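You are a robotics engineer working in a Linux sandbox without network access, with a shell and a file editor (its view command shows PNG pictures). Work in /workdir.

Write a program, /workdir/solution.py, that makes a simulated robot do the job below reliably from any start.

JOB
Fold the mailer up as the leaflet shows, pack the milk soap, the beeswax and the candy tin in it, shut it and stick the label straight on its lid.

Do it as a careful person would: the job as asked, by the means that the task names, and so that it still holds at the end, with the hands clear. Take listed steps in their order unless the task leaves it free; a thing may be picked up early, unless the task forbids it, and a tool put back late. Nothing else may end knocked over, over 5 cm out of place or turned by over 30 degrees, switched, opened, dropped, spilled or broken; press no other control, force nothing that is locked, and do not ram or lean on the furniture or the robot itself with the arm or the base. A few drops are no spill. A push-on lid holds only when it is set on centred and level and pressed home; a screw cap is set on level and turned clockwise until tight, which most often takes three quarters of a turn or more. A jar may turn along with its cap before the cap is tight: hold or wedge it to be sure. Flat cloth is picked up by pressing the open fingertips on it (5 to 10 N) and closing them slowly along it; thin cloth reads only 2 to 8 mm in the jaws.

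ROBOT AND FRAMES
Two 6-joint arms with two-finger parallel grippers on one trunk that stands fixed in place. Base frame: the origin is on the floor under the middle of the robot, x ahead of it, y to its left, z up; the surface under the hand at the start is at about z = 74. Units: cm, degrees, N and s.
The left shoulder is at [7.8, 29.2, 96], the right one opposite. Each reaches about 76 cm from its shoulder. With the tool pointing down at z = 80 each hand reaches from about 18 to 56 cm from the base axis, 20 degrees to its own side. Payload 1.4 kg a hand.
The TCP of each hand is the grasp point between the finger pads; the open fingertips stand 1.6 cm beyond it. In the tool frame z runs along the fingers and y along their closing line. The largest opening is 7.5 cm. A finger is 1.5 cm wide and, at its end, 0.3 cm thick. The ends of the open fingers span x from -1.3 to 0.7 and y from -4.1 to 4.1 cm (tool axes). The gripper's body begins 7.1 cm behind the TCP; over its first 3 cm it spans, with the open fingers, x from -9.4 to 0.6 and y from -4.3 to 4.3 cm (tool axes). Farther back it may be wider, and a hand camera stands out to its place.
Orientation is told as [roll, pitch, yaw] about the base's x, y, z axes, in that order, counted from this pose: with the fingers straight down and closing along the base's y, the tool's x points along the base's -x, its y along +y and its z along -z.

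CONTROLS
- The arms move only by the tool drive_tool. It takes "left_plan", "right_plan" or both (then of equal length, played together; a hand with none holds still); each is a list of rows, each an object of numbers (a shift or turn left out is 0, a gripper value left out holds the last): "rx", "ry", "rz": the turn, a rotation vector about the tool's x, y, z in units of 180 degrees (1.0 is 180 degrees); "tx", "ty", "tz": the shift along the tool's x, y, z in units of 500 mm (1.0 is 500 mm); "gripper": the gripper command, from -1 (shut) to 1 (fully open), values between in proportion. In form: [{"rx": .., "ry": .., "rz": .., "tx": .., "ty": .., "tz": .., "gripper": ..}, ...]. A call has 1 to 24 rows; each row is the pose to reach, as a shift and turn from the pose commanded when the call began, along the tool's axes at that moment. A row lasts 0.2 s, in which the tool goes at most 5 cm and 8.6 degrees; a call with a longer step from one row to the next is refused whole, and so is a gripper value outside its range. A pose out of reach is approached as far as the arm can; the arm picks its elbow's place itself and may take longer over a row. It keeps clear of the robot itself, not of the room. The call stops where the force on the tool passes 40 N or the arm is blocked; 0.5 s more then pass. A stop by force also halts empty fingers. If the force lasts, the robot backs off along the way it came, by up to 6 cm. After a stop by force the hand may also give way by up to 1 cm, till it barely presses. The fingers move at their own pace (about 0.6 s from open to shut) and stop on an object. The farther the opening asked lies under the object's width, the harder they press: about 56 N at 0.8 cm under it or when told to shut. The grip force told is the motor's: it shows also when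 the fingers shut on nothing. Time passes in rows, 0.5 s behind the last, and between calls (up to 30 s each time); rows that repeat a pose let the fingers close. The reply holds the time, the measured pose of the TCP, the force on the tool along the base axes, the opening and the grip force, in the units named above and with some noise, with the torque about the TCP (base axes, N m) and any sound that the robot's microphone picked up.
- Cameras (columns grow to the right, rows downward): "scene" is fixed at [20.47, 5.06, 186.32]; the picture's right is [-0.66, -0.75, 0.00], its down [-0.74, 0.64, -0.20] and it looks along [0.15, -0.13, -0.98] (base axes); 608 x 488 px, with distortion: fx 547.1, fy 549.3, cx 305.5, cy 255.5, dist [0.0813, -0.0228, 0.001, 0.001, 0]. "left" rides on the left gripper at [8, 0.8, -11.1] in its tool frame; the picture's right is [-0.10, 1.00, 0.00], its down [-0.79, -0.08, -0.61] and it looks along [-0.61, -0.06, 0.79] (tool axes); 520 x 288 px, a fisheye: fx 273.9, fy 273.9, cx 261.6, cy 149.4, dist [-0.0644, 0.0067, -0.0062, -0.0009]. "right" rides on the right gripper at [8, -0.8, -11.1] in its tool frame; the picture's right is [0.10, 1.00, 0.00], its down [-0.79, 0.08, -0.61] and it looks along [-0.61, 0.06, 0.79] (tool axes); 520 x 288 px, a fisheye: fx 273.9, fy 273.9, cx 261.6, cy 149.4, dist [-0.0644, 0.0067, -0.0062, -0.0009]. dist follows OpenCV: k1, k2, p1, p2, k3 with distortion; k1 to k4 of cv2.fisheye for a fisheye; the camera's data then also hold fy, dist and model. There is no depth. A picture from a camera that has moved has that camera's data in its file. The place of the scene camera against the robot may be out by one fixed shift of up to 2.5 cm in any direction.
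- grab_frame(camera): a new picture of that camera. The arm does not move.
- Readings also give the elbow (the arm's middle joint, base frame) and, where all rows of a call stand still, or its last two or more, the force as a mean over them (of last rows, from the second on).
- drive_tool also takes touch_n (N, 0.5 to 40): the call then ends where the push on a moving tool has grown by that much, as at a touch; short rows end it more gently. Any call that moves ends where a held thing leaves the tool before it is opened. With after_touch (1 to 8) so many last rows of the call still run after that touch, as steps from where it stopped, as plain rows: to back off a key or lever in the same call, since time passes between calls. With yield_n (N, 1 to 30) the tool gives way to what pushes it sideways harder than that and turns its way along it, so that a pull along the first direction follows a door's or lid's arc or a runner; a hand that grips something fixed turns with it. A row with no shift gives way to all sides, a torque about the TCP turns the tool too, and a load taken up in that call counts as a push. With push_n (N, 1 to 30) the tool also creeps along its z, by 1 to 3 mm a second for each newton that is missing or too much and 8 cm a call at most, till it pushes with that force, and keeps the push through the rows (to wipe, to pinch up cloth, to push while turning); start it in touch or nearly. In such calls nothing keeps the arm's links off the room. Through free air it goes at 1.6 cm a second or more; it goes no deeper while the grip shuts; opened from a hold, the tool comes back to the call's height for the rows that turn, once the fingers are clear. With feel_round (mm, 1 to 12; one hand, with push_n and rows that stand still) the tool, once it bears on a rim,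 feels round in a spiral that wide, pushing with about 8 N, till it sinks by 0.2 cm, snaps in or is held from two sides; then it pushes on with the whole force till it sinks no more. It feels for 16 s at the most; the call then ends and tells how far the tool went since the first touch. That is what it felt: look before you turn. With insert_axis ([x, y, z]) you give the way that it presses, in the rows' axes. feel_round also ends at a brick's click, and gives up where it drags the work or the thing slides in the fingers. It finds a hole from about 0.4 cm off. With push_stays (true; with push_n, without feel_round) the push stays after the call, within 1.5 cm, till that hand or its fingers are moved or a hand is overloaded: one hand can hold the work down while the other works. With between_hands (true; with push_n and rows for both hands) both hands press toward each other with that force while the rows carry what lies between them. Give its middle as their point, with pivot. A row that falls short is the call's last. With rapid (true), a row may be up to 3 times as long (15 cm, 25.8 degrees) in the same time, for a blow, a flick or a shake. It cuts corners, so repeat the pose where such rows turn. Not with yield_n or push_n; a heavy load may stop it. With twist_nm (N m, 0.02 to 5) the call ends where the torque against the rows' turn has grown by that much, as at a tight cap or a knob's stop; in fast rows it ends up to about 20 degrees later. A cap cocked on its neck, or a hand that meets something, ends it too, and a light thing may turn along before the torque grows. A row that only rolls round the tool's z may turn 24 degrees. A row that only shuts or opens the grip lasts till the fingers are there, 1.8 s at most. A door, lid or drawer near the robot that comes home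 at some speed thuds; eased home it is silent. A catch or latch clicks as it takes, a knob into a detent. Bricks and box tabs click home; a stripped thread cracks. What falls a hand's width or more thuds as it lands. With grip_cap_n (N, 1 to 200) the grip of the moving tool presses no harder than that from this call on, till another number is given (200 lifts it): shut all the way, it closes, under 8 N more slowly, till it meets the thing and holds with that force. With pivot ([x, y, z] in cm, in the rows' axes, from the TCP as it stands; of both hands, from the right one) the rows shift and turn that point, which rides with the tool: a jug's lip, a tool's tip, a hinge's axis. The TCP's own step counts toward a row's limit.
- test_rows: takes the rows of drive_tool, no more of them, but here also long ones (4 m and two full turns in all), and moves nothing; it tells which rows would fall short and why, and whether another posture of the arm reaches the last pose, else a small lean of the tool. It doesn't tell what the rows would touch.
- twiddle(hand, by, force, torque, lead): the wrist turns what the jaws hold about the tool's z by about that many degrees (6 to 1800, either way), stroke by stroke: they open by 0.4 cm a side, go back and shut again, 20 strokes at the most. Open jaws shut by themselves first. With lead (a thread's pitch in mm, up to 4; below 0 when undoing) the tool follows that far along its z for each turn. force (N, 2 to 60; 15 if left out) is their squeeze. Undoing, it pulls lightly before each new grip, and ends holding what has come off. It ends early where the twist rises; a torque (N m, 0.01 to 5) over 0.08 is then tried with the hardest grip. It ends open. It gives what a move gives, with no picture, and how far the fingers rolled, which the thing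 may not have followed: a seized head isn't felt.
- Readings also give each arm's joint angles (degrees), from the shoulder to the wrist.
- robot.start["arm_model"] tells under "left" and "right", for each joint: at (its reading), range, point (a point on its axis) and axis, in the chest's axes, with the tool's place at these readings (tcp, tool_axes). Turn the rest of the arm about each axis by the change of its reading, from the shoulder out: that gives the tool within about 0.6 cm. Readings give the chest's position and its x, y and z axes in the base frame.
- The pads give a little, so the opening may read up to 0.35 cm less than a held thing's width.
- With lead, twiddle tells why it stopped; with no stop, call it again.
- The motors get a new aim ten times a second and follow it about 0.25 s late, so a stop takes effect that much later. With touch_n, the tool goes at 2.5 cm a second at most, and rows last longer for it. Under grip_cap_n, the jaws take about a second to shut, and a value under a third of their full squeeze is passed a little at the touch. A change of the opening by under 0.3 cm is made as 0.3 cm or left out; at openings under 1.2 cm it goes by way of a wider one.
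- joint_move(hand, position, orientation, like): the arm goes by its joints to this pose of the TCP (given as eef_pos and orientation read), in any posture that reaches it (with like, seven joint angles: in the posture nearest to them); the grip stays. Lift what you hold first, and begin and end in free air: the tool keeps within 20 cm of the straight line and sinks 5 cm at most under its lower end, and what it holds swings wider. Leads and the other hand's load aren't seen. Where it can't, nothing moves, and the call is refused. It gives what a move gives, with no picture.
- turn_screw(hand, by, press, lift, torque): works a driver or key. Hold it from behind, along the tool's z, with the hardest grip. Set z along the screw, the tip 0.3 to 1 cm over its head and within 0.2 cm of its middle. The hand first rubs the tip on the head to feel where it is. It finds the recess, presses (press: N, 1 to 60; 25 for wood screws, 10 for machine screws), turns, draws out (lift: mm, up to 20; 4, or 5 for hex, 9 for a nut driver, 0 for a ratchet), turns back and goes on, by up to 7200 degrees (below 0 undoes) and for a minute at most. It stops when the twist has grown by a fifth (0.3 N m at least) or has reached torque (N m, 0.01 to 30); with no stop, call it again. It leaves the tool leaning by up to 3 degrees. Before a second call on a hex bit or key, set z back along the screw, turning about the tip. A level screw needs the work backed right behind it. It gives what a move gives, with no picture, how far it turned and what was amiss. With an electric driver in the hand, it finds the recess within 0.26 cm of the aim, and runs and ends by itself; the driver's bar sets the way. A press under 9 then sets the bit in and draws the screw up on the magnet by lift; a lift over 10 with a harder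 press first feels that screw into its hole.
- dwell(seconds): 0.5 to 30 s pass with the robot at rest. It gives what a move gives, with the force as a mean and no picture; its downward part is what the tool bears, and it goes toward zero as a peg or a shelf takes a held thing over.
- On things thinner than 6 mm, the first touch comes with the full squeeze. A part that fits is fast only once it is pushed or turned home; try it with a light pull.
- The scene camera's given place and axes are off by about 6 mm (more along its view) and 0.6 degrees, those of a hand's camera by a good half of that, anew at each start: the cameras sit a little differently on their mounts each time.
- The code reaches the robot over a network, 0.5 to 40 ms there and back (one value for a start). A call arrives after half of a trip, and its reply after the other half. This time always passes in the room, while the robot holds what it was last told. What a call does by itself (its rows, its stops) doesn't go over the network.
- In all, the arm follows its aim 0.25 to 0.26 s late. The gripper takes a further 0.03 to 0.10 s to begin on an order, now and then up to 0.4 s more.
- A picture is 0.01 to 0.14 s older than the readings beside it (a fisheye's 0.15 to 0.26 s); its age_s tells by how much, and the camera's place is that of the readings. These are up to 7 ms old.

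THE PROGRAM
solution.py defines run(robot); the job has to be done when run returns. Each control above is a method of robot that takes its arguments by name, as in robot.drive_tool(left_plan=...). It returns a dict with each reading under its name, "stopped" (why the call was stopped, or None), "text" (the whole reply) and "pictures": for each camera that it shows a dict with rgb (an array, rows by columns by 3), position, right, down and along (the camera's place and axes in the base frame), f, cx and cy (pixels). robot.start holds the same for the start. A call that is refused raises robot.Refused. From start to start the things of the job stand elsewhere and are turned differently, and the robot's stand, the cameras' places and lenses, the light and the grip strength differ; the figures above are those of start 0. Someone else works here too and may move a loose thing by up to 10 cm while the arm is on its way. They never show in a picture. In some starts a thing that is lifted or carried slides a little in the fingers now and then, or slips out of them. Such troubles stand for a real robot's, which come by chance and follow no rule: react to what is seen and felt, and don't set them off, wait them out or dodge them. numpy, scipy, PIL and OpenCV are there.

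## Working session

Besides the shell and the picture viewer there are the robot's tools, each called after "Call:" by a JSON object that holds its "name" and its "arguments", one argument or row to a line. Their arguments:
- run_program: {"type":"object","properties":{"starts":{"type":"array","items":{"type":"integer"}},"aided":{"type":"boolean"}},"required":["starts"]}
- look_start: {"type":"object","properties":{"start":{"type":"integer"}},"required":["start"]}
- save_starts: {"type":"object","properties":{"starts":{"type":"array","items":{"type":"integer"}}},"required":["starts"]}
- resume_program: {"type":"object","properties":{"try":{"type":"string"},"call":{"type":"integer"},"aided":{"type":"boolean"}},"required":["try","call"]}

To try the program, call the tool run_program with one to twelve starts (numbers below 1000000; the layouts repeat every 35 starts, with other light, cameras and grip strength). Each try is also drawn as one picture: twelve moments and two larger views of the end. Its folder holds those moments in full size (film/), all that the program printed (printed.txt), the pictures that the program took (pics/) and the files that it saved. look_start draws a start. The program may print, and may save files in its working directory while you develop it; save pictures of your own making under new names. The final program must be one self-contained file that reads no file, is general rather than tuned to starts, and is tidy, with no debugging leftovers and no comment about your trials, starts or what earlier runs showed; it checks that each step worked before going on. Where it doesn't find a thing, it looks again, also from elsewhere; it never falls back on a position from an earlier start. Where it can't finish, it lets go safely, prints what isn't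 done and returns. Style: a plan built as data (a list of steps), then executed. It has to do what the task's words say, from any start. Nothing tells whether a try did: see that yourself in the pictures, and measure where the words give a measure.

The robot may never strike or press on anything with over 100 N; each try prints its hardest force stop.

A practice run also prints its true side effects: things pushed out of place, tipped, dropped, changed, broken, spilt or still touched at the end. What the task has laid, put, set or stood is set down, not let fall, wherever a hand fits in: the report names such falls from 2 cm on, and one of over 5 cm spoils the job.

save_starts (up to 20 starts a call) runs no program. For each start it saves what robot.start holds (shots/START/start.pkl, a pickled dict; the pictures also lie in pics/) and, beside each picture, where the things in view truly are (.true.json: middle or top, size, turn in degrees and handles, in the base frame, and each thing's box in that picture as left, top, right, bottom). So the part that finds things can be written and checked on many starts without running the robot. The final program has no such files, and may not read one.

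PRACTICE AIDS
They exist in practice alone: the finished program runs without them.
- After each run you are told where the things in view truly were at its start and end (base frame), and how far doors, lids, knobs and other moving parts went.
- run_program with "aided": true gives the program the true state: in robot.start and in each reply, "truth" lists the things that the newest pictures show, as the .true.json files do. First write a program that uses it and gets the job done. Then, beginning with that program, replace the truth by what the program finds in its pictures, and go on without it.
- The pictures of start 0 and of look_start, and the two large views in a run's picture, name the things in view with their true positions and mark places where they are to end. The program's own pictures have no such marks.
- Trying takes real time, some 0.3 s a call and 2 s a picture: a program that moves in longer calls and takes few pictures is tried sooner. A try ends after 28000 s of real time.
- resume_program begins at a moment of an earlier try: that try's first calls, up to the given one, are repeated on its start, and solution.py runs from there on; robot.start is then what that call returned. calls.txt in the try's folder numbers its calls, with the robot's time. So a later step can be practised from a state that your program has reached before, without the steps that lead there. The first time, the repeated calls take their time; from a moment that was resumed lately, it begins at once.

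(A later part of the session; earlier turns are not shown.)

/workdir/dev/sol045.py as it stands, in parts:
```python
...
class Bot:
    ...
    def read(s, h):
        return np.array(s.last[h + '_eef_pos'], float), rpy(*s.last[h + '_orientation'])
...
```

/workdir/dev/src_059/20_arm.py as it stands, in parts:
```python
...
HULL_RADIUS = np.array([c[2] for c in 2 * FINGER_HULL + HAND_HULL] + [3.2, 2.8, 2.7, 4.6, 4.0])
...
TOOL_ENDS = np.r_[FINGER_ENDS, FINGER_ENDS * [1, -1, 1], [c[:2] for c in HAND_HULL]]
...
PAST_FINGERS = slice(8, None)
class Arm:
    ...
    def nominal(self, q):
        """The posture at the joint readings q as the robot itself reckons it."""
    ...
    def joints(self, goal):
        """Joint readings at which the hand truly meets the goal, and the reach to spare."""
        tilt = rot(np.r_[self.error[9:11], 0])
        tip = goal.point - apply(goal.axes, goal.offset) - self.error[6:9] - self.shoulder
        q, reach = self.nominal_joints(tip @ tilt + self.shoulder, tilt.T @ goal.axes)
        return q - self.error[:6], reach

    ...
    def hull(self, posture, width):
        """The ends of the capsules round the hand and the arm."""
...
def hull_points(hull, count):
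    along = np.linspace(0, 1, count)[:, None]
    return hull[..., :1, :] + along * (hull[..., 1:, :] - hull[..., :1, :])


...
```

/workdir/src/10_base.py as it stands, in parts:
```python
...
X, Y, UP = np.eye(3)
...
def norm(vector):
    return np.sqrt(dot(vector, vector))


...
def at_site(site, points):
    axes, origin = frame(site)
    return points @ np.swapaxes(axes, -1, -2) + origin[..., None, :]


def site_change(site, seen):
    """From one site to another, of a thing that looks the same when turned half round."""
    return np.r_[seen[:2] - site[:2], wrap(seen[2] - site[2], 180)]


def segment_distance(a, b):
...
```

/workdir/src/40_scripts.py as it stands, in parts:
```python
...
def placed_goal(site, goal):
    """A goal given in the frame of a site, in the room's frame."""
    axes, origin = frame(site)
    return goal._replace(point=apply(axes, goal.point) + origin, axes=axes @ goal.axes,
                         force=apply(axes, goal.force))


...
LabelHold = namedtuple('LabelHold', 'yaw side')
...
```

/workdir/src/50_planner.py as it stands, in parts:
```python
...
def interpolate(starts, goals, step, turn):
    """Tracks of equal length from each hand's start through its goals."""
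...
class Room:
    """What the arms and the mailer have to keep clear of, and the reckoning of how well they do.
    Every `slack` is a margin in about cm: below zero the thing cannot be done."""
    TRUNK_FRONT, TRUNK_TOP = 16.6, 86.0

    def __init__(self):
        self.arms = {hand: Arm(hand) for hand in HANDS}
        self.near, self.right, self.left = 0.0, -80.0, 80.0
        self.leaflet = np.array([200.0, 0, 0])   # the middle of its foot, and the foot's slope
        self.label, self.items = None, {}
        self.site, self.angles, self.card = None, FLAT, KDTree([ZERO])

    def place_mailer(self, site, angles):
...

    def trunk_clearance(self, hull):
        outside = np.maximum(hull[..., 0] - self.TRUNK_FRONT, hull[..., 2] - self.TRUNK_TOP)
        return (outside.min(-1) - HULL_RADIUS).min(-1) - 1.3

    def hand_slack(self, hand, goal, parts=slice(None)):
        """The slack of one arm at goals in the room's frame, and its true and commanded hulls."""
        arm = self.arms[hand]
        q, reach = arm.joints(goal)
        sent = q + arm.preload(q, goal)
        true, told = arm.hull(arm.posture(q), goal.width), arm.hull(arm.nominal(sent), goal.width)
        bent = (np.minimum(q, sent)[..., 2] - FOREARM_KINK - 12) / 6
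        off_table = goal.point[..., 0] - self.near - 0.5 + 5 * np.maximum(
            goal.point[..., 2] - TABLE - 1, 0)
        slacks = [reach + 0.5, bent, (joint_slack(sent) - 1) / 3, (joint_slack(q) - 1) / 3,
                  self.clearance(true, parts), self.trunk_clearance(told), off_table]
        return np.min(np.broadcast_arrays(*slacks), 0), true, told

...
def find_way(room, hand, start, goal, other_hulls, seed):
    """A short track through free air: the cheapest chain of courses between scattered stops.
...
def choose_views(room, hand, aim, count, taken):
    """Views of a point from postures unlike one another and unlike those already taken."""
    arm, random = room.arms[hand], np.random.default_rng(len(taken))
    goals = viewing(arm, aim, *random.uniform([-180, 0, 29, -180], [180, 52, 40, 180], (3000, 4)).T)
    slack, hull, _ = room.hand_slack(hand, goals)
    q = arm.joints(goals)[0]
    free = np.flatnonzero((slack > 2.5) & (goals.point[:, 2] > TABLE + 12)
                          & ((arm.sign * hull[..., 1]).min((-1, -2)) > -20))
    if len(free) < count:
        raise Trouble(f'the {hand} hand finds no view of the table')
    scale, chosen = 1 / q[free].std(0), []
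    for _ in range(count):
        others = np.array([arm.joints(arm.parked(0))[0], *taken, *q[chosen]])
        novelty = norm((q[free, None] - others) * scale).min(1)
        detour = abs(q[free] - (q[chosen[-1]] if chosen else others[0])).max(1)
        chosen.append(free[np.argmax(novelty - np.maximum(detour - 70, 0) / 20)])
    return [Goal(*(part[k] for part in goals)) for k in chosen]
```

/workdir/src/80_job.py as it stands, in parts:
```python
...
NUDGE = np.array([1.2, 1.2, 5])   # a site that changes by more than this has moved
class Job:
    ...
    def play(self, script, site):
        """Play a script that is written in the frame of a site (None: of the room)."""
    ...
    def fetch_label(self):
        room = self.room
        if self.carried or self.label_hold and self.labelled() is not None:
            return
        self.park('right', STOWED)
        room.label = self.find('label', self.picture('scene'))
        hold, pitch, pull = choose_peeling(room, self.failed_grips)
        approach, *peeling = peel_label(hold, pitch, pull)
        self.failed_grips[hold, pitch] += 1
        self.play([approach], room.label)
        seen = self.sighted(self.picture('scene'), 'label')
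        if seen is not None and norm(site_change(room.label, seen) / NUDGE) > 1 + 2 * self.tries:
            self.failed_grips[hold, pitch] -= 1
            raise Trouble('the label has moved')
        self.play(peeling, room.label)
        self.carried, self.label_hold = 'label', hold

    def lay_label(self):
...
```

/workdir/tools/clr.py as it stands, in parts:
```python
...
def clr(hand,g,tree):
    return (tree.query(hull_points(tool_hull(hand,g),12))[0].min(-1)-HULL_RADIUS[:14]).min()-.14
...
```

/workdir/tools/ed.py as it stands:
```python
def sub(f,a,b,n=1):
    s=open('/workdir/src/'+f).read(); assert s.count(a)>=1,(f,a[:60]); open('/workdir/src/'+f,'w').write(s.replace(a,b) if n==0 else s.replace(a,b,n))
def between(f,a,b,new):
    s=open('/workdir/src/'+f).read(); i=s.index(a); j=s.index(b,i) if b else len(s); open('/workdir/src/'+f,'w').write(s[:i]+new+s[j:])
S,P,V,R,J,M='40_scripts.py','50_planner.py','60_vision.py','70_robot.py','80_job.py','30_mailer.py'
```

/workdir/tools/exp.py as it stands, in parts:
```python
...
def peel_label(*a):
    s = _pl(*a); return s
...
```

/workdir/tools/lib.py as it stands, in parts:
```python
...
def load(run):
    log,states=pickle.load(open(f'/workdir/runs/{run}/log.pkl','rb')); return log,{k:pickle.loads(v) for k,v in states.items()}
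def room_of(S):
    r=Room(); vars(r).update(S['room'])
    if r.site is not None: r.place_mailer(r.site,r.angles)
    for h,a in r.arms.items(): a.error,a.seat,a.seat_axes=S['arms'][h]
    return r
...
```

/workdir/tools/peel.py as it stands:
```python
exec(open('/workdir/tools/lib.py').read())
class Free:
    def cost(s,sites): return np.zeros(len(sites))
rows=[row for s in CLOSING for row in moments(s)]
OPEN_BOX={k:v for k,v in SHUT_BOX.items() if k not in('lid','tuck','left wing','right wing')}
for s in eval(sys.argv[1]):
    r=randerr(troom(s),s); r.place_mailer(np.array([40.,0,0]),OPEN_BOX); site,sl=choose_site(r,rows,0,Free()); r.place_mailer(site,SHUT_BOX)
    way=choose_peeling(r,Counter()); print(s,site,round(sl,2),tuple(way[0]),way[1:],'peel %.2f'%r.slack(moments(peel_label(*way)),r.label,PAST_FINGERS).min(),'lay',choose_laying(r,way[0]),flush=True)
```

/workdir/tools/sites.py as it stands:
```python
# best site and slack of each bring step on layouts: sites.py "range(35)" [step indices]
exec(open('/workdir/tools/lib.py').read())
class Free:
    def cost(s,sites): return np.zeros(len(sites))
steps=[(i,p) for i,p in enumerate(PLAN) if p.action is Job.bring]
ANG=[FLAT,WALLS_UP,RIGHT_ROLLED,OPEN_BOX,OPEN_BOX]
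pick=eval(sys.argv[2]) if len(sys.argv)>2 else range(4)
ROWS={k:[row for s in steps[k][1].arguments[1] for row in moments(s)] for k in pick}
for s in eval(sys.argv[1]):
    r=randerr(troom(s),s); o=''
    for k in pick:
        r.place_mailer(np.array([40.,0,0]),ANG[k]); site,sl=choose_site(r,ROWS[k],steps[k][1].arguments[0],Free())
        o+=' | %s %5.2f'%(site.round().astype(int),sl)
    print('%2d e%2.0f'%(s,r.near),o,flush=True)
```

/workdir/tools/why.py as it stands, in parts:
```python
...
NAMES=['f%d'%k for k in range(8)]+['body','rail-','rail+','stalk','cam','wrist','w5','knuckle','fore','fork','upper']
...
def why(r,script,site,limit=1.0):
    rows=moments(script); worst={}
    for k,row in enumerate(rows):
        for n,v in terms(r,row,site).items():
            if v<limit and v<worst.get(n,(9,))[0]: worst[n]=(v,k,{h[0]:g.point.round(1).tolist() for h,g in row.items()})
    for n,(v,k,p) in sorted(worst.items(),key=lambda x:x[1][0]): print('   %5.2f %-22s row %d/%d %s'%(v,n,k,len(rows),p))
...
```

```bash
cd /workdir; for s in 11 15; do echo == $s; grep -A40 "STEP 3" runs/060_start$s/trace.txt | cut -c1-200; done; grep -l "robot's body" runs/*/printed.txt | head -30; cat tools/clr.py | head -30
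```

```text
== 11
 117 #65 STEP 3 peel
 118 #66    travel l [21.6 45.6 99. ] | M[38.1 -0.4 65. ] t0 
 119 #67    travel r [ 21.6 -45.6  99. ] | M[38.1 -0.4 65. ] t0 
 121 #68    travel r [  7.9 -51.9  99. ] | M[38.1 -0.4 65. ] t0 
 121 #69  SEEN label scene [ 32.9 -33.5  -2. ] d [ 0.5  0.2 -1. ]
 121 #69  PEEL (-15, -1) (52, 8)
 132 #71    travel r [ 25.7 -31.3  85.2] | M[38.1 -0.4 65. ] t0 
 132 #72  SEEN label scene None 
 134 #73    r [-17.2 -33.    5.5] err[-0.2 -0.1 -0.1] F[-1  1  1] w7.22 g0 | M[38.1 -0.4 65. ] t0  
 134 #74     label [-0.5 -0.2  7.5] -91.0 0 w 7.22
 138 #75    r [-14.6 -33.    9. ] err[-0.1  0.1  0.1] F[ 0  0 -1] w1.37 g0 | M[38.1 -0.4 65. ] t0  
 138 #76     label [ 0.1 -0.1  8.8] -91.0 0 w 1.37
 139 #77    r [-14.6 -33.    9. ] err[0.  0.2 0.1] F[ 1  1 -1] w0.04 g60 | M[38.1 -0.4 65. ] t0  
 139 #78     label [ 0.2 -0.2  8.7] -92.0 2 w 0.04
 142 #79    r [-22.6 -32.7  13.2] err[0. 0. 0.] F[ 2  0 -1] w0.04 g60 | M[38.1 -0.4 65. ] t0  
 142 #79 TROUBLE right hand out of reach, approached as far as the arm can: row 11 (row 11: the arm would meet the robot's body; short by 0.6 cm and 0.0 degrees) | M[38.1 -0.4 65. ] t0 
 144 #81    r [-22.6 -32.7  13.2] err[0.1 0.  0.1] F[0 0 0] w1.22 g0 | M[38.1 -0.4 65. ] t0  
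 144 #82    r [-23.5 -32.4  14.9] err[0. 0. 0.] F[ 0 -1 -1] w1.22 g0 | M[38.1 -0.4 65. ] t0  
 152 #84    travel r [ 21.6 -45.6  99. ] | M[38.1 -0.4 65. ] t0 
 156 #87    travel l [ 0.3 51.3 99. ] | M[38.1 -0.4 65. ] t0 
 156 #88  LOOK [38.6 -0.3 64.8]  | d [ 0.5  0.1 -0.2] M[38.1 -0.4 65. ] t0 
 156 #88  SEEN milk soap scene [51.1 43.5 14. ] d [ 0.3 -0.  -1. ]
 156 #88  SEEN beeswax scene [41.  36.6 23.5] d [ 0.4  0.  -0.5]
 156 #88  SEEN candy tin scene [65.9 24.7 16. ] d [ 0.7  0.2 72. ]
 156 #88 STEP 3 peel
 159 #89    travel l [21.6 45.6 99. ] | M[38.1 -0.4 65. ] t0 
 160 #90    travel r [ 21.6 -45.6  99. ] | M[38.1 -0.4 65. ] t0 
 162 #91    travel r [  7.9 -51.9  99. ] | M[38.1 -0.4 65. ] t0 
 162 #92  SEEN label scene None 
 166 #93    travel r [ 24.6 -46.8 100.4] | M[38.1 -0.4 65. ] t0 
 167 #95  SEEN label right None 
 170 #96    travel r [ 26.9 -31.2 100.8] | M[38.1 -0.4 65. ] t0 
 171 #98  SEEN label right [ 35.6 -36.4 162.5] d [  5.5  -5.2 -86.5]
 171 #98  PEEL (-30, -1) (60, 1)
 177 #99    travel r [ 40.7 -42.   85.2] | M[38.1 -0.4 65. ] t0 
 177 #100  SEEN label scene [ 40.3 -40.4 -77.5] d [ 2.  -1.5 19.5]
 177 #100 TROUBLE the label has moved | M[38.1 -0.4 65. ] t0 
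 179 #102    r [ -4.3 -42.   11.2] err[ 1.5 -1.3 -1.1] F[-1  2  0] w7.51 g0 | M[38.1 -0.4 65. ] t0  
 180 #103    r [ -2.8 -45.6  16.7] err[ 7.6 -6.5 -4. ] F[-4  3  0] w7.51 g0 | M[38.1 -0.4 65. ] t0  
 184 #104    travel r [ 21.6 -45.6  99. ] | M[38.1 -0.4 65. ] t0 
 186 #106 END M[38.1 -0.4 65. ] t0  milk soap inM [45.2  7.   1. ] yaw -50 tilt 0 beeswax inM [34.6 13.4  0.8] yaw -41 tilt 0 candy tin inM [ 34.  -14.    0.9] yaw 59 tilt 0 label inM [-36.3 -18.2   7
== 15
 116 #65 STEP 3 peel
 117 #66    travel l [21.6 45.6 99. ] | M[ 27.  -1. -13.] t0 
 118 #67    travel r [ 21.6 -45.6  99. ] | M[ 27.  -1. -13.] t0 
 120 #68    travel r [  7.9 -51.9  99. ] | M[ 27.  -1. -13.] t0 
 120 #69  SEEN label scene [ 30.4 -33.    0. ] d [ 0.  -0.1  0. ]
 120 #69  PEEL (0, -1) (60, 8)
 129 #71    travel r [ 23.7 -33.   85.6] | M[ 27.  -1. -13.] t0 
 129 #72  SEEN label scene [ 31.  -32.9 174. ] d [ 0.6 -0.  -6. ]
 129 #72 TROUBLE the label has moved | M[ 27.  -1. -13.] t0 
 130 #74    r [-21.3 -33.   11.6] err[0.2 0.  0.1] F[ 0 -1  1] w7.49 g0 | M[ 27.  -1. -13.] t0  
 132 #75    r [-24.3 -33.   17.8] err[ 0.  -0.  -0.1] F[ 0  1 -1] w7.49 g0 | M[ 27.  -1. -13.] t0  
 138 #76    travel r [ 21.6 -45.6  99. ] | M[ 27.  -1. -13.] t0 
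 143 #79    travel l [ 0.3 51.3 99. ] | M[ 27.  -1. -13.] t0 
 143 #80  LOOK [ 26.8  -1.1 -12.2]  | d [-0.2 -0.1  0.8] M[ 27.  -1. -13.] t0 
 143 #80  SEEN milk soap scene [ 35.8  34.8 -68. ] d [-0.6  0.   3. ]
 143 #80  SEEN beeswax scene [47. 21. 59.] d [-0.6 -0.1 -4. ]
 143 #80  SEEN candy tin scene [42. 49. 24.] d [-0.6 -0.2 -8. ]
 143 #80 STEP 3 peel
 146 #81    travel l [21.6 45.6 99. ] | M[ 27.  -1. -13.] t0 
 147 #82    travel r [ 21.6 -45.6  99. ] | M[ 27.  -1. -13.] t0 
 148 #83    travel r [  7.9 -51.9  99. ] | M[ 27.  -1. -13.] t0 
 148 #84  SEEN label scene [ 30.4 -33.    0. ] d [ 0.  -0.1  0. ]
 148 #84  PEEL (0, -1) (60, 8)
 157 #86    travel r [ 23.7 -33.   85.6] | M[ 27.  -1. -13.] t0 
 157 #87  SEEN label scene [ 30.8 -32.6 170. ] d [  0.4   0.3 -10. ]
 160 #88    r [-19.9 -33.    5.5] err[-0.  -0.1 -0. ] F[-1  1  1] w7.2 g0 | M[ 27.  -1. -13.] t0  
 160 #89     label [0.  0.1 7.5] -90.0 0 w 7.2
 163 #90    r [-16.9 -33.    9. ] err[-0.1 -0.  -0.2] F[-1  1 -1] w1.41 g0 | M[ 27.  -1. -13.] t0  
 163 #91     label [0.7 0.1 8.8] -90.0 0 w 1.41
 165 #92    r [-16.9 -33.    9. ] err[ 0.1  0.  -0. ] F[ 1 -1  1] w0.03 g52 | M[ 27.  -1. -13.] t0  
 165 #93     label [0.9 0.1 8.9] -90.0 2 w 0.03
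 167 #94    r [-22.6 -32.9  12.6] err[0. 0. 0.] F[ 1  0 -1] w0.03 g53 | M[ 27.  -1. -13.] t0  
 167 #94 TROUBLE right hand out of reach, approached as far as the arm can: row 9 (row 9: the arm would meet the robot's body; short by 0.8 cm and 0.0 degrees) | M[ 27.  -1. -13.] t0 
 169 #96    r [-22.6 -32.9  12.6] err[-0.1 -0.   0. ] F[ 1  0 -2] w1.22 g0 | M[ 27.  -1. -13.] t0  
 170 #97    r [-23.  -32.9  13.5] err[0. 0. 0.] F[ 1  1 -1] w1.22 g0 | M[ 27.  -1. -13.] t0  
 175 #98    travel r [ 21.6 -45.6  99. ] | M[ 27.  -1. -13.] t0 
 176 #100 END M[ 27.  -1. -13.] t0  milk soap inM [ 1.1 37.   1. ] yaw -58 tilt 0 beeswax inM [15.1 26.2  0.8] yaw 76 tilt 0 candy tin inM [ 3.9 52.4  0.9] yaw 45 tilt 0 label inM [  3.9 -43.7  22. ] 
runs/009_start28/printed.txt
runs/012_start28/printed.txt
runs/014_start28/printed.txt
runs/046_start1/printed.txt
runs/046_start10/printed.txt
runs/046_start5/printed.txt
runs/049_start1/printed.txt
runs/052_start17/printed.txt
runs/060_start1/printed.txt
runs/060_start11/printed.txt
runs/060_start15/printed.txt
exec(open('/workdir/tools/lib.py').read())
def panel_pts(angles,names,sp=.4):
    placed=fold_panels(angles); o=[]
    for n in names:
        ol=np.array(PANELS[n].outline,np.float32); lo,hi=ol.min(0),ol.max(0)
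        g=[(x,y,0) for x in np.arange(lo[0],hi[0],sp) for y in np.arange(lo[1],hi[1],sp) if cv2.pointPolygonTest(ol,(float(x),float(y)),False)>=0]
        p=np.r_[g,trace_outline(PANELS[n].outline,sp)[0]]; o.append(p@placed[n][0].T+placed[n][1])
    return KDTree(np.concatenate(o))
def tool_hull(hand,g):
    local=(TOOL_ENDS+TOOL_SPREAD*g.width)*[1,SIGN[hand],1]; return local@g.axes.T+g.point-g.axes@g.offset
def clr(hand,g,tree):
    return (tree.query(hull_points(tool_hull(hand,g),12))[0].min(-1)-HULL_RADIUS[:14]).min()-.14
def track_of(script,hand):
    now=None; out=[]
    for e in script:
        if isinstance(e,Travel) and e.hand==hand and e.goal: now=e.goal; out.append(now)
        for m in (e.moves if isinstance(e,Scoop) else [e]):
            if isinstance(m,Move) and hand in m.goals:
                t=interpolate({hand:now or m.goals[hand][0]},{hand:m.goals[hand]},1,5)[hand]; out+=t; now=m.goals[hand][-1]
    return out
```

```bash
cd /workdir; cat > /tmp/t1.py <<'EOF'
exec(open('/workdir/tools/why.py').read().split("if __name__")[0])
log,states=load('060_start1'); print(list(states))
S=states[(2,33)]; r=room_of(S); sights=S['sights']['left']
views=choose_views(r,'left',at_site(r.site,5*X[None])[0],4,[s[0] for s in sights])
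arm=r.arms['left']; other=r.arms['right']; oh=[other.hull(other.nominal(S['rig']['sent']['right']),0.)]*2
way=find_way(r,'left',views[2],views[3],oh,0)
for g in way:
    sl,true,told=r.hand_slack('left',g); P=hull_points(told,12); d=norm(P[...,:2]-[-4,0]).min(-1)-HULL_RADIUS; j=d.argmin()
    print(g.point,'%.1f'%sl,NAMES[j],'%.1f'%d[j],told[j].round(1).tolist(),arm.joints(g)[0].round())
for run,way in (('060_start11',(LabelHold(-15,-1),52,8)),('060_start15',(LabelHold(0,-1),60,8))):
    log,states=load(run); S=log[-1]['state']; r=room_of(S); lab=[e for e in log if e['kind']=='sighted' and e['name']=='label'][1]['found']
    exec(open('/workdir/tools/clr.py').read().split("\n",1)[1]); print(run,lab)
    sc=peel_label(*way); now=sc[0].goal
    for m in sc[1:]:
        t=interpolate({'right':now},m.goals,m.step,m.turn)['right']; now=t[-1]
        for k,g in enumerate(t):
            g=placed_goal(lab,g); sl,true,told=r.hand_slack('right',g,PAST_FINGERS)
            P=hull_points(told,12); o=np.maximum(P[...,0]-16.6,P[...,2]-86).min(-1)-HULL_RADIUS; j=o.argmin()
            if k==len(t)-1 or m is sc[-1]: print(k+1,g.point,'slack %.1f'%sl,'dense %.1f'%(o[j]-1.3),NAMES[j],told[j].round(1).tolist())
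EOF
python3 /tmp/t1.py
```

```text
[(0, 0), (1, 5), (2, 33), (2, 54)]
[22.06  8.57 94.17] 4.7 w5 7.9 [[6.7, 7.0, 106.6], [6.9, 2.2, 107.9]] [ 88. -15. 138.  41. 130. -64.]
[21.92  6.79 94.22] 4.7 w5 7.1 [[6.2, 4.7, 106.1], [6.3, -0.2, 107.0]] [ 89.  -8. 133.  44. 132. -66.]
[21.66  4.99 94.28] 4.7 knuckle 6.0 [[3.1, 5.2, 112.6], [8.1, 5.2, 112.6]] [ 91.  -1. 127.  47. 133. -67.]
[21.27  3.16 94.33] 4.7 knuckle 4.1 [[2.4, 2.5, 112.2], [7.4, 2.3, 112.2]] [ 92.   5. 122.  51. 135. -69.]
[20.76  1.33 94.39] 4.7 knuckle 2.7 [[1.5, -0.1, 111.6], [6.5, -0.5, 111.6]] [ 94.  12. 116.  56. 136. -70.]
[20.12 -0.51 94.44] 4.7 knuckle 2.4 [[0.4, -2.7, 111.0], [5.4, -3.1, 111.0]] [ 95.  18. 110.  61. 137. -72.]
[19.35 -2.33 94.49] 4.7 knuckle 3.2 [[-0.8, -5.1, 110.3], [4.2, -5.7, 110.3]] [ 97.  23. 104.  66. 139. -73.]
[18.45 -4.15 94.55] 3.9 fore 2.7 [[3.8, 15.3, 119.1], [0.3, -7.7, 109.5]] [ 99.  29.  97.  72. 140. -75.]
[17.42 -5.94 94.6 ] 2.9 fork 1.2 [[3.0, 13.2, 117.7], [1.1, 2.7, 110.3]] [100.  35.  90.  78. 142. -76.]
060_start11 [ 32.9  -33.55  -2.  ]
8 [ 27.83 -32.96  79.53] slack 1.3 dense 1.5 body [[23.3, -25.4, 90.6], [21.2, -24.4, 93.2]]
10 [ 30.4  -33.05  83.  ] slack 2.2 dense 2.4 rail+ [[21.5, -28.8, 89.1], [26.4, -29.7, 93.5]]
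1 [ 30.4  -33.05  83.  ] slack 1.8 dense 1.9 rail+ [[21.0, -28.8, 88.7], [25.9, -29.6, 93.1]]
1 [ 30.4  -33.05  84.  ] slack 1.9 dense 1.9 rail+ [[21.0, -28.8, 89.7], [25.8, -29.6, 94.1]]
2 [ 29.9  -33.03  84.8 ] slack 2.1 dense 2.1 rail+ [[20.4, -28.8, 90.6], [25.3, -29.6, 94.9]]
3 [ 29.1  -33.    85.14] slack 2.4 dense 2.4 rail+ [[19.6, -28.8, 90.9], [24.5, -29.6, 95.3]]
4 [ 28.3  -32.97  85.47] slack 1.9 dense 1.9 rail- [[20.7, -22.1, 90.4], [25.6, -22.9, 94.7]]
5 [ 27.5  -32.95  85.8 ] slack 2.2 dense 2.2 rail- [[19.9, -22.0, 90.7], [24.8, -22.9, 95.1]]
6 [ 26.57 -32.91  86.09] slack 2.4 dense 2.5 rail- [[18.9, -22.0, 91.0], [23.8, -22.8, 95.4]]
7 [ 25.63 -32.88  86.37] slack 2.4 dense 2.2 f4 [[24.1, -32.5, 87.1], [18.6, -30.4, 91.5]]
8 [ 24.7  -32.85  86.65] slack 2.5 dense 2.0 f4 [[23.1, -32.4, 87.4], [17.6, -30.4, 91.8]]
9 [ 23.77 -32.82  86.94] slack 2.4 dense 1.8 f4 [[22.2, -32.4, 87.6], [16.6, -30.3, 92.0]]
10 [ 22.83 -32.78  87.22] slack 2.6 dense 1.3 f4 [[21.2, -32.3, 87.9], [15.7, -30.2, 92.3]]
11 [ 21.9  -32.75  87.5 ] slack 1.9 dense 1.1 f4 [[20.2, -32.1, 88.1], [14.7, -30.1, 92.5]]
12 [ 21.9  -32.75  88.38] slack 1.9 dense 1.6 f4 [[20.2, -32.2, 88.9], [14.7, -30.1, 93.4]]
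13 [ 21.9  -32.75  89.25] slack 2.1 dense 2.1 f4 [[20.2, -32.2, 89.8], [14.7, -30.2, 94.3]]
14 [ 21.9  -32.75  90.13] slack 3.0 dense 3.0 f4 [[20.2, -32.2, 90.7], [14.7, -30.2, 95.1]]
15 [ 21.9  -32.75  91.  ] slack 3.8 dense 3.8 f4 [[20.2, -32.2, 91.6], [14.7, -30.2, 96.0]]
060_start15 [ 30.4  -32.95   0.  ]
8 [ 25.09 -32.95  79.5 ] slack 0.8 dense 0.8 rail- [[19.9, -24.7, 89.1], [25.5, -24.7, 92.5]]
12 [ 28.15 -32.95  83.  ] slack 2.6 dense 2.6 rail+ [[20.6, -31.8, 91.1], [26.3, -31.7, 94.5]]
1 [ 28.15 -32.95  83.  ] slack 2.2 dense 2.2 rail+ [[20.0, -31.7, 90.7], [25.7, -31.7, 94.2]]
1 [ 28.15 -32.95  84.  ] slack 2.9 dense 3.2 rail+ [[20.0, -31.7, 91.7], [25.6, -31.7, 95.2]]
2 [ 27.65 -32.95  84.8 ] slack 3.2 dense 3.7 f7 [[22.5, -24.4, 92.0], [22.6, -32.7, 91.8]]
3 [ 26.85 -32.95  85.13] slack 3.2 dense 3.6 f4 [[26.5, -32.5, 86.3], [21.4, -32.7, 91.6]]
4 [ 26.05 -32.95  85.47] slack 3.2 dense 3.2 f4 [[25.7, -32.5, 86.6], [20.6, -32.7, 92.0]]
5 [ 25.25 -32.95  85.8 ] slack 3.1 dense 3.1 f6 [[21.5, -26.8, 91.0], [20.3, -23.9, 92.3]]
6 [ 24.32 -32.95  86.08] slack 3.3 dense 2.8 f4 [[23.9, -32.4, 87.2], [18.8, -32.6, 92.6]]
7 [ 23.38 -32.95  86.37] slack 3.4 dense 2.3 f4 [[22.9, -32.4, 87.5], [17.9, -32.6, 92.9]]
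8 [ 22.45 -32.95  86.65] slack 3.5 dense 2.0 f4 [[21.9, -32.4, 87.8], [16.9, -32.6, 93.2]]
9 [ 21.52 -32.95  86.93] slack 2.6 dense 1.7 f4 [[21.0, -32.3, 88.1], [15.9, -32.6, 93.5]]
10 [ 20.58 -32.95  87.22] slack 1.6 dense 1.2 f4 [[20.0, -32.3, 88.4], [15.0, -32.5, 93.7]]
11 [ 19.65 -32.95  87.5 ] slack 0.9 dense 0.9 f4 [[19.0, -32.3, 88.6], [14.0, -32.5, 94.0]]
12 [ 19.65 -32.95  88.37] slack 1.7 dense 1.7 f4 [[19.0, -32.3, 89.5], [14.0, -32.5, 94.9]]
13 [ 19.65 -32.95  89.25] slack 2.6 dense 2.6 f4 [[19.0, -32.3, 90.4], [14.0, -32.5, 95.7]]
14 [ 19.65 -32.95  90.12] slack 3.5 dense 3.5 f4 [[19.0, -32.3, 91.2], [14.0, -32.5, 96.6]]
15 [ 19.65 -32.95  91.  ] slack 4.4 dense 4.4 f4 [[19.0, -32.3, 92.1], [14.0, -32.5, 97.5]]
```

```bash
cd /workdir; cat > /tmp/t2.py <<'EOF'
exec(open('/workdir/tools/why.py').read().split("if __name__")[0])
for run,way in (('060_start11',(LabelHold(-15,-1),52,8)),('060_start15',(LabelHold(0,-1),60,8))):
    log,states=load(run); S=log[-1]['state']; r=room_of(S); lab=[e for e in log if e['kind']=='sighted' and e['name']=='label'][1]['found']
    sc=peel_label(*way); now=sc[0].goal
    for m in sc[1:]:
        t=interpolate({'right':now},m.goals,m.step,m.turn)['right']; now=t[-1]
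        for k,g in enumerate(t):
            g=placed_goal(lab,g); sl,true,told=r.hand_slack('right',g,PAST_FINGERS); q=r.arms['right'].joints(g)[0]
            o=''
            for nm,seg in (('base',np.array([[6,-30,86.],[6,-30,96]])),('upper',told[18])):
                d=segment_distance(told[:16],seg[None])-HULL_RADIUS[:16]; j=d.argmin(); o+=' | %s %s %.1f %s'%(nm,NAMES[j],d[j],told[j].round().tolist())
            if k==len(t)-1 or (m is sc[-1] and 5<k<12): print(k+1,g.point,o,q.round())
EOF
python3 /tmp/t2.py; grep -h "robot's body" runs/0{46,49,52}*/printed.txt | cut -c1-200 | head; grep -ho "the arm would [a-z' ]*" runs/*/printed.txt | sort | uniq -c; grep -ho "row [0-9]*: [a-z' ]*" runs/*/printed.txt | sed 's/row [0-9]*//' | sort | uniq -c
```

```text
8 [ 27.83 -32.96  79.53]  | base knuckle 9.6 [[17.0, -28.0, 101.0], [15.0, -23.0, 101.0]] | upper knuckle 7.4 [[17.0, -28.0, 101.0], [15.0, -23.0, 101.0]] [ 25. -13. 170.  -8. 120. -60.]
10 [ 30.4  -33.05  83.  ]  | base knuckle 10.7 [[17.0, -28.0, 103.0], [15.0, -23.0, 103.0]] | upper knuckle 8.5 [[17.0, -28.0, 103.0], [15.0, -23.0, 103.0]] [ 24. -19. 167.   0. 120. -61.]
1 [ 30.4  -33.05  83.  ]  | base knuckle 10.1 [[17.0, -28.0, 103.0], [15.0, -23.0, 103.0]] | upper knuckle 7.9 [[17.0, -28.0, 103.0], [15.0, -23.0, 103.0]] [ 25. -19. 169.  -0. 121. -60.]
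7 [ 25.63 -32.88  86.37]  | base wrist 8.3 [[14.0, -24.0, 100.0], [15.0, -24.0, 99.0]] | upper wrist 6.5 [[14.0, -24.0, 100.0], [15.0, -24.0, 99.0]] [ 37. -43. 167.  33. 126. -47.]
8 [ 24.7  -32.85  86.65]  | base wrist 7.8 [[14.0, -24.0, 100.0], [14.0, -24.0, 99.0]] | upper wrist 5.9 [[14.0, -24.0, 100.0], [14.0, -24.0, 99.0]] [ 41. -46. 166.  38. 127. -43.]
9 [ 23.77 -32.82  86.94]  | base stalk 7.0 [[14.0, -29.0, 98.0], [12.0, -37.0, 99.0]] | upper wrist 5.4 [[13.0, -23.0, 101.0], [13.0, -24.0, 100.0]] [ 45. -48. 166.  44. 128. -38.]
10 [ 22.83 -32.78  87.22]  | base rail+ 6.1 [[13.0, -28.0, 93.0], [18.0, -29.0, 97.0]] | upper body 4.9 [[15.0, -25.0, 96.0], [13.0, -24.0, 99.0]] [ 49. -49. 165.  49. 129. -33.]
11 [ 21.9  -32.75  87.5 ]  | base rail+ 5.2 [[12.0, -28.0, 93.0], [17.0, -29.0, 97.0]] | upper body 4.3 [[14.0, -25.0, 96.0], [12.0, -24.0, 99.0]] [ 55. -50. 164.  55. 130. -26.]
12 [ 21.9  -32.75  88.38]  | base rail+ 5.2 [[12.0, -28.0, 94.0], [17.0, -29.0, 98.0]] | upper rail+ 4.2 [[12.0, -28.0, 94.0], [17.0, -29.0, 98.0]] [ 55. -51. 162.  57. 130. -26.]
15 [ 21.9  -32.75  91.  ]  | base rail+ 5.2 [[12.0, -28.0, 97.0], [17.0, -29.0, 101.0]] | upper rail+ 3.9 [[12.0, -28.0, 97.0], [17.0, -29.0, 101.0]] [ 55. -52. 157.  64. 130. -26.]
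8 [ 25.09 -32.95  79.5 ]  | base knuckle 9.0 [[15.0, -31.0, 104.0], [14.0, -26.0, 104.0]] | upper knuckle 7.1 [[15.0, -31.0, 104.0], [14.0, -26.0, 104.0]] [  7. -32. 171.  10.  92. -84.]
12 [ 28.15 -32.95  83.  ]  | base wrist 10.8 [[19.0, -29.0, 100.0], [20.0, -28.0, 99.0]] | upper wrist 8.9 [[19.0, -29.0, 100.0], [20.0, -28.0, 99.0]] [  6. -35. 166.  17.  92. -85.]
1 [ 28.15 -32.95  83.  ]  | base wrist 10.1 [[19.0, -28.0, 99.0], [19.0, -28.0, 99.0]] | upper wrist 8.2 [[19.0, -28.0, 99.0], [19.0, -28.0, 99.0]] [  7. -37. 167.  18.  92. -84.]
7 [ 23.38 -32.95  86.37]  | base body 7.3 [[17.0, -28.0, 98.0], [15.0, -28.0, 101.0]] | upper body 5.5 [[17.0, -28.0, 98.0], [15.0, -28.0, 101.0]] [ 11. -62. 164.  47.  94. -81.]
8 [ 22.45 -32.95  86.65]  | base body 6.6 [[16.0, -28.0, 98.0], [14.0, -28.0, 101.0]] | upper body 4.9 [[16.0, -28.0, 98.0], [14.0, -28.0, 101.0]] [ 13. -66. 163.  51.  95. -79.]
9 [ 21.52 -32.95  86.93]  | base body 5.9 [[15.0, -28.0, 98.0], [13.0, -28.0, 101.0]] | upper body 4.2 [[15.0, -28.0, 98.0], [13.0, -28.0, 101.0]] [ 15. -69. 163.  56.  96. -77.]
10 [ 20.58 -32.95  87.22]  | base rail+ 5.2 [[12.0, -32.0, 95.0], [18.0, -32.0, 98.0]] | upper body 3.6 [[14.0, -28.0, 99.0], [12.0, -28.0, 102.0]] [ 18. -73. 162.  60.  97. -75.]
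11 [ 19.65 -32.95  87.5 ]  | base rail+ 4.3 [[11.0, -32.0, 95.0], [17.0, -32.0, 99.0]] | upper body 2.9 [[13.0, -28.0, 99.0], [11.0, -28.0, 102.0]] [ 22. -75. 161.  64.  99. -71.]
12 [ 19.65 -32.95  88.37]  | base rail+ 4.3 [[11.0, -32.0, 96.0], [17.0, -32.0, 100.0]] | upper rail+ 2.9 [[11.0, -32.0, 96.0], [17.0, -32.0, 100.0]] [ 22. -74. 159.  65.  99. -71.]
15 [ 19.65 -32.95  91.  ]  | base rail+ 5.0 [[11.0, -32.0, 99.0], [17.0, -32.0, 102.0]] | upper rail+ 3.8 [[11.0, -32.0, 99.0], [17.0, -32.0, 102.0]] [ 21. -71. 153.  68.  99. -71.]
Trouble in "turn the blank across the table": right hand out of reach, approached as far as the arm can: row 5 (row 5: the arm would meet the robot's body; short by 1.3 cm and 1.0 degrees)
 143 #77 TROUBLE right hand out of reach, approached as far as the arm can: row 5 (row 5: the arm would meet the robot's body; short by 1.3 cm and 1.0 degrees) | M[25.2 -2.1 14. ] t0 
Trouble in "turn the blank across the table": right hand out of reach, approached as far as the arm can: row 5 (row 5: the arm would meet the robot's body; short by 1.3 cm and 1.0 degrees)
 173 #93 TROUBLE right hand out of reach, approached as far as the arm can: row 5 (row 5: the arm would meet the robot's body; short by 1.3 cm and 1.0 degrees) | M[25.2 -2.1 14. ] t0 
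Trouble in "turn the blank across the table": right hand out of reach, approached as far as the arm can: row 5 (row 5: the arm would meet the robot's body; short by 1.1 cm and 1.0 degrees)
 202 #109 TROUBLE right hand out of reach, approached as far as the arm can: row 5 (row 5: the arm would meet the robot's body; short by 1.1 cm and 1.0 degrees) | M[25.2 -2.1 14. ] t0 
Trouble in "turn the blank across the table": right hand out of reach, approached as far as the arm can: row 5 (row 5: the arm would meet the robot's body; short by 1.4 cm and 2.0 degrees)
 231 #125 TROUBLE right hand out of reach, approached as far as the arm can: row 5 (row 5: the arm would meet the robot's body; short by 1.4 cm and 2.0 degrees) | M[25.2 -2.1 14. ] t0 
Trouble in "turn the blank across the table": right hand out of reach, approached as far as the arm can: row 5 (row 5: the arm would meet the robot's body; short by 1.3 cm and 1.0 degrees)
 396 #219 TROUBLE right hand out of reach, approached as far as the arm can: row 5 (row 5: the arm would meet the robot's body; short by 1.3 cm and 1.0 degrees) | M[25.1 -2.2 14. ] t0 
     98 the arm would meet the other arm
     59 the arm would meet the robot's body
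      6 : joint 
      2 : the arm can't take that pose from this posture
     98 : the arm would meet the other arm
     59 : the arm would meet the robot's body
```

```bash
cd /workdir; grep -h PEEL runs/060_start{14,25,4}/trace.txt; grep -h "    label" runs/060_start{14,25,4}/trace.txt; cp -r src /tmp/src_before; cat > /tmp/e5.py <<'EOF'
exec(open('/workdir/tools/ed.py').read())
sub(P,"    TRUNK_FRONT, TRUNK_TOP = 16.6, 86.0\n","    TRUNK_FRONT, TRUNK_TOP, MAST_FRONT, MAST_SIDE, SHOULDER_RADIUS = 17.9, 87.3, 1.0, 9.0, 5.4\n")
between(P,"    def trunk_clearance","    def hand_slack",'''    def trunk_clearance(self, hull):
        """How far an arm keeps from the trunk and its mast, and the hand from the shoulder."""
        x, y, z = np.moveaxis(hull, -1, 0)
        outside = np.minimum(np.maximum(x - self.TRUNK_FRONT, z - self.TRUNK_TOP),
                             np.maximum(x - self.MAST_FRONT, abs(y) - self.MAST_SIDE))
        shoulder, hand = hull[..., -1:, :1, :], np.s_[..., :len(TOOL_ENDS), :]
        outside[hand] = np.minimum(outside[hand], norm(hull - shoulder)[hand] - self.SHOULDER_RADIUS)
        return (outside.min(-1) - HULL_RADIUS).min(-1)

''')
sub(P,"np.random.default_rng(len(taken))","np.random.default_rng([count, len(taken)])")
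sub(J,"        approach, *peeling = peel_label(hold, pitch, pull)\n","        approach, *pinching, drawing_off = peel_label(hold, pitch, pull)\n")
sub(J,'''        if seen is not None and norm(site_change(room.label, seen) / NUDGE) > 1 + 2 * self.tries:
''','''        if seen is not None and norm(site_change(room.label, seen)[:2]) > 1.2 + 2 * self.tries:
''')
sub(J,'''        self.play(peeling, room.label)
        self.carried, self.label_hold = 'label', hold
''','''        self.play(pinching, room.label)
        self.carried, self.label_hold = 'label', hold
        self.play([drawing_off], room.label)
''')
EOF
python3 /tmp/e5.py; awk 'length>100{print FILENAME":"FNR": "$0}' src/*.py; sed -i 's/^ANG=.*/WALLS_UP={"front":85,"back":83}; RIGHT_ROLLED={"front":90,"back":88,**side_folded("right")}; OPEN_BOX={**RIGHT_ROLLED,"back":90,**side_folded("left")}; ANG=[FLAT,WALLS_UP,RIGHT_ROLLED,OPEN_BOX,OPEN_BOX]/' tools/sites.py; (python3 tools/sites.py "range(35)" > /tmp/sites.txt &) ; python3 tools/peel.py "range(35)" | cut -c1-70; sleep 20; cat /tmp/sites.txt
```

```text
 114 #68  PEEL (10, 1) (36, 8)
 118 #69  PEEL (5, 1) (52, 1)
 114 #68  PEEL (15, 1) (20, 8)
 121 #72     label [ 1.3 -0.3  7.5] -72.0 0 w 7.2
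 124 #74     label [ 1.6 -0.2  8.4] -72.0 0 w 1.4
 125 #76     label [ 1.6 -0.2  8.4] -72.0 0 w 0.02
 129 #78     label [-7.7 -0.2 14.3] -72.0 42 w 0.02
 126 #73     label [1.  0.1 7.5] -64.0 0 w 7.21
 129 #75     label [1.5 0.2 8.7] -64.0 0 w 1.4
 131 #77     label [1.7 0.1 8.8] -64.0 0 w 0.03
 134 #79     label [-1.   0.1 14. ] -64.0 57 w 0.03
 122 #72     label [-1.1 -0.4  7.5] -87.0 0 w 7.2
 124 #74     label [-0.9 -0.4  8.2] -87.0 0 w 1.39
 126 #76     label [-0.9 -0.3  8.1] -87.0 1 w 0.02
 130 #78     label [-9.6 -0.6 14.8] -87.0 28 w 0.02
src/50_planner.py:123:         outside[hand] = np.minimum(outside[hand], norm(hull - shoulder)[hand] - self.SHOULDER_RADIUS)
0 [44. -2.  0.] 1.0 (-25, -1) (20, 8) peel 1.19 lay (30, np.float64(1.
1 [46. -6.  0.] 0.12 (5, 1) (36, 8) peel 0.64 lay (25, np.float64(0.86
2 [46.  0.  0.] 0.63 (0, -1) (20, 8) peel 4.02 lay (30, np.float64(1.0
3 [44.  0.  0.] 1.0 (-15, -1) (20, 8) peel 1.12 lay (30, np.float64(1.
4 [44.  2.  0.] 1.0 (15, 1) (28, 8) peel 1.38 lay (25, np.float64(0.23
5 [46.  0.  0.] 1.0 (-15, -1) (20, 8) peel 0.43 lay (30, np.float64(1.
6 [44. -4.  0.] 0.96 (15, 1) (20, 8) peel 0.52 lay (25, np.float64(0.9
7 [46.  0.  0.] 0.39 (0, -1) (20, 8) peel 3.27 lay (30, np.float64(0.3
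8 [44.  0.  0.] 0.95 (0, -1) (20, 8) peel 2.92 lay (30, np.float64(1.0
9 [46.  0.  0.] 1.0 (0, -1) (20, 8) peel 4.70 lay (30, np.float64(1.77
10 [46. -4.  0.] 0.3 (-5, -1) (20, 8) peel 1.51 lay (30, np.float64(1.
11 [44. -2.  0.] 0.38 (-15, -1) (44, 4) peel 0.37 lay (30, np.float64(
12 [44.  0.  0.] 1.0 (0, -1) (20, 8) peel 4.70 lay (30, np.float64(2.0
13 [46.  2.  0.] 1.0 (0, -1) (20, 8) peel 2.60 lay (30, np.float64(2.0
14 [46.  0.  0.] 1.0 (15, 1) (52, 4) peel 0.53 lay (25, np.float64(0.3
15 [44.  2.  0.] 1.0 (-25, -1) (60, 4) peel -0.01 lay (30, np.float64(
16 [46.  0.  0.] 1.0 (0, -1) (20, 8) peel 4.70 lay (30, np.float64(1.2
17 [44.  0.  0.] 1.0 (15, 1) (28, 8) peel 0.70 lay (20, np.float64(0.3
18 [44. -2.  0.] 0.77 (-10, -1) (28, 1) peel 0.46 lay (30, np.float64(
19 [44. -4.  0.] 0.91 (0, -1) (20, 4) peel 1.02 lay (30, np.float64(1.
20 [44.  2.  0.] 1.0 (-5, -1) (20, 8) peel 0.94 lay (30, np.float64(1.
21 [44.  0.  0.] 1.0 (0, -1) (20, 8) peel 4.70 lay (30, np.float64(1.5
22 [46. -6.  0.] 0.01 (10, 1) (28, 8) peel 0.39 lay (30, np.float64(1.
23 [46. -4.  0.] 0.79 (0, -1) (20, 4) peel 0.47 lay (30, np.float64(1.
24 [46. -2.  0.] 0.69 (-10, -1) (20, 4) peel 0.68 lay (30, np.float64(
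25 [46.  0.  0.] 1.0 (-20, -1) (20, 1) peel 0.45 lay (30, np.float64(1
26 [46.  2.  0.] -0.01 (0, -1) (20, 4) peel 0.60 lay (35, np.float64(1
27 [44.  0.  0.] 1.0 (15, 1) (20, 8) peel 0.34 lay (25, np.float64(0.7
28 [44.  0.  0.] 1.0 (0, -1) (20, 8) peel 3.24 lay (30, np.float64(2.0
29 [44.  0.  0.] 0.94 (0, -1) (20, 8) peel 4.70 lay (30, np.float64(2.
30 [44.  0.  0.] 1.0 (0, -1) (20, 8) peel 4.70 lay (30, np.float64(2.0
31 [44. -2.  0.] 1.0 (-15, -1) (20, 4) peel 0.46 lay (30, np.float64(1
32 [44.  0.  0.] 1.0 (15, 1) (20, 8) peel 0.88 lay (25, np.float64(0.4
33 [44.  0.  0.] 1.0 (-5, -1) (20, 8) peel 1.36 lay (30, np.float64(1.
34 [46.  0.  0.] 0.95 (0, -1) (20, 8) peel 4.70 lay (30, np.float64(1.
 0 e20  | [42  8 96]  1.00 | [ 50   2 -12]  1.00 | [48 -4  6]  1.00 | [44 -2  0]  1.00
 1 e15  | [42 16 96]  1.00 | [44  4  0]  1.00 | [50  0 12]  1.00 | [46 -6  0]  0.12
 2 e26  | [44  8 90]  1.00 | [42 10  6]  1.00 | [50  2 12]  1.00 | [46  0  0]  0.63
 3 e30  | [44  6 90]  1.00 | [40 12  6]  1.00 | [50  0 12]  1.00 | [44  0  0]  1.00
 4 e18  | [40 14 90]  1.00 | [44  6  0]  1.00 | [50  0 12]  1.00 | [44  2  0]  1.00
 5 e16  | [38 14 90] -0.09 | [40 16  6]  1.00 | [44 -4  0]  1.00 | [46  0  0]  1.00
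 6 e20  | [42  6 90]  1.00 | [40 12  6]  1.00 | [48 -4  6]  1.00 | [44 -4  0]  0.96
 7 e20  | [40  4 90]  1.00 | [46  6  0]  1.00 | [44 -6  0]  1.00 | [46  0  0]  0.39
 8 e26  | [42  4 90]  1.00 | [44  8  0]  1.00 | [50  0 12]  1.00 | [44  0  0]  0.95
 9 e15  | [42 16 96]  0.81 | [42  6  6]  1.00 | [50  2 12]  1.00 | [46  0  0]  1.00
10 e18  | [42 14 96]  0.92 | [38 16 12]  0.16 | [48 -4  6]  1.00 | [46 -4  0]  0.30
11 e20  | [42  8 90]  1.00 | [40 12  6]  1.00 | [44 -8  0]  1.00 | [44 -2  0]  0.38
12 e29  | [42 -4 90]  1.00 | [44  6  0]  1.00 | [50 -2 12]  1.00 | [44  0  0]  1.00
13 e21  | [42 16 96]  0.12 | [36 20 18]  0.05 | [54  2 18]  1.00 | [46  2  0]  1.00
14 e19  | [40  0 90]  1.00 | [44  6  0]  1.00 | [50 -2 12]  1.00 | [46  0  0]  1.00
```

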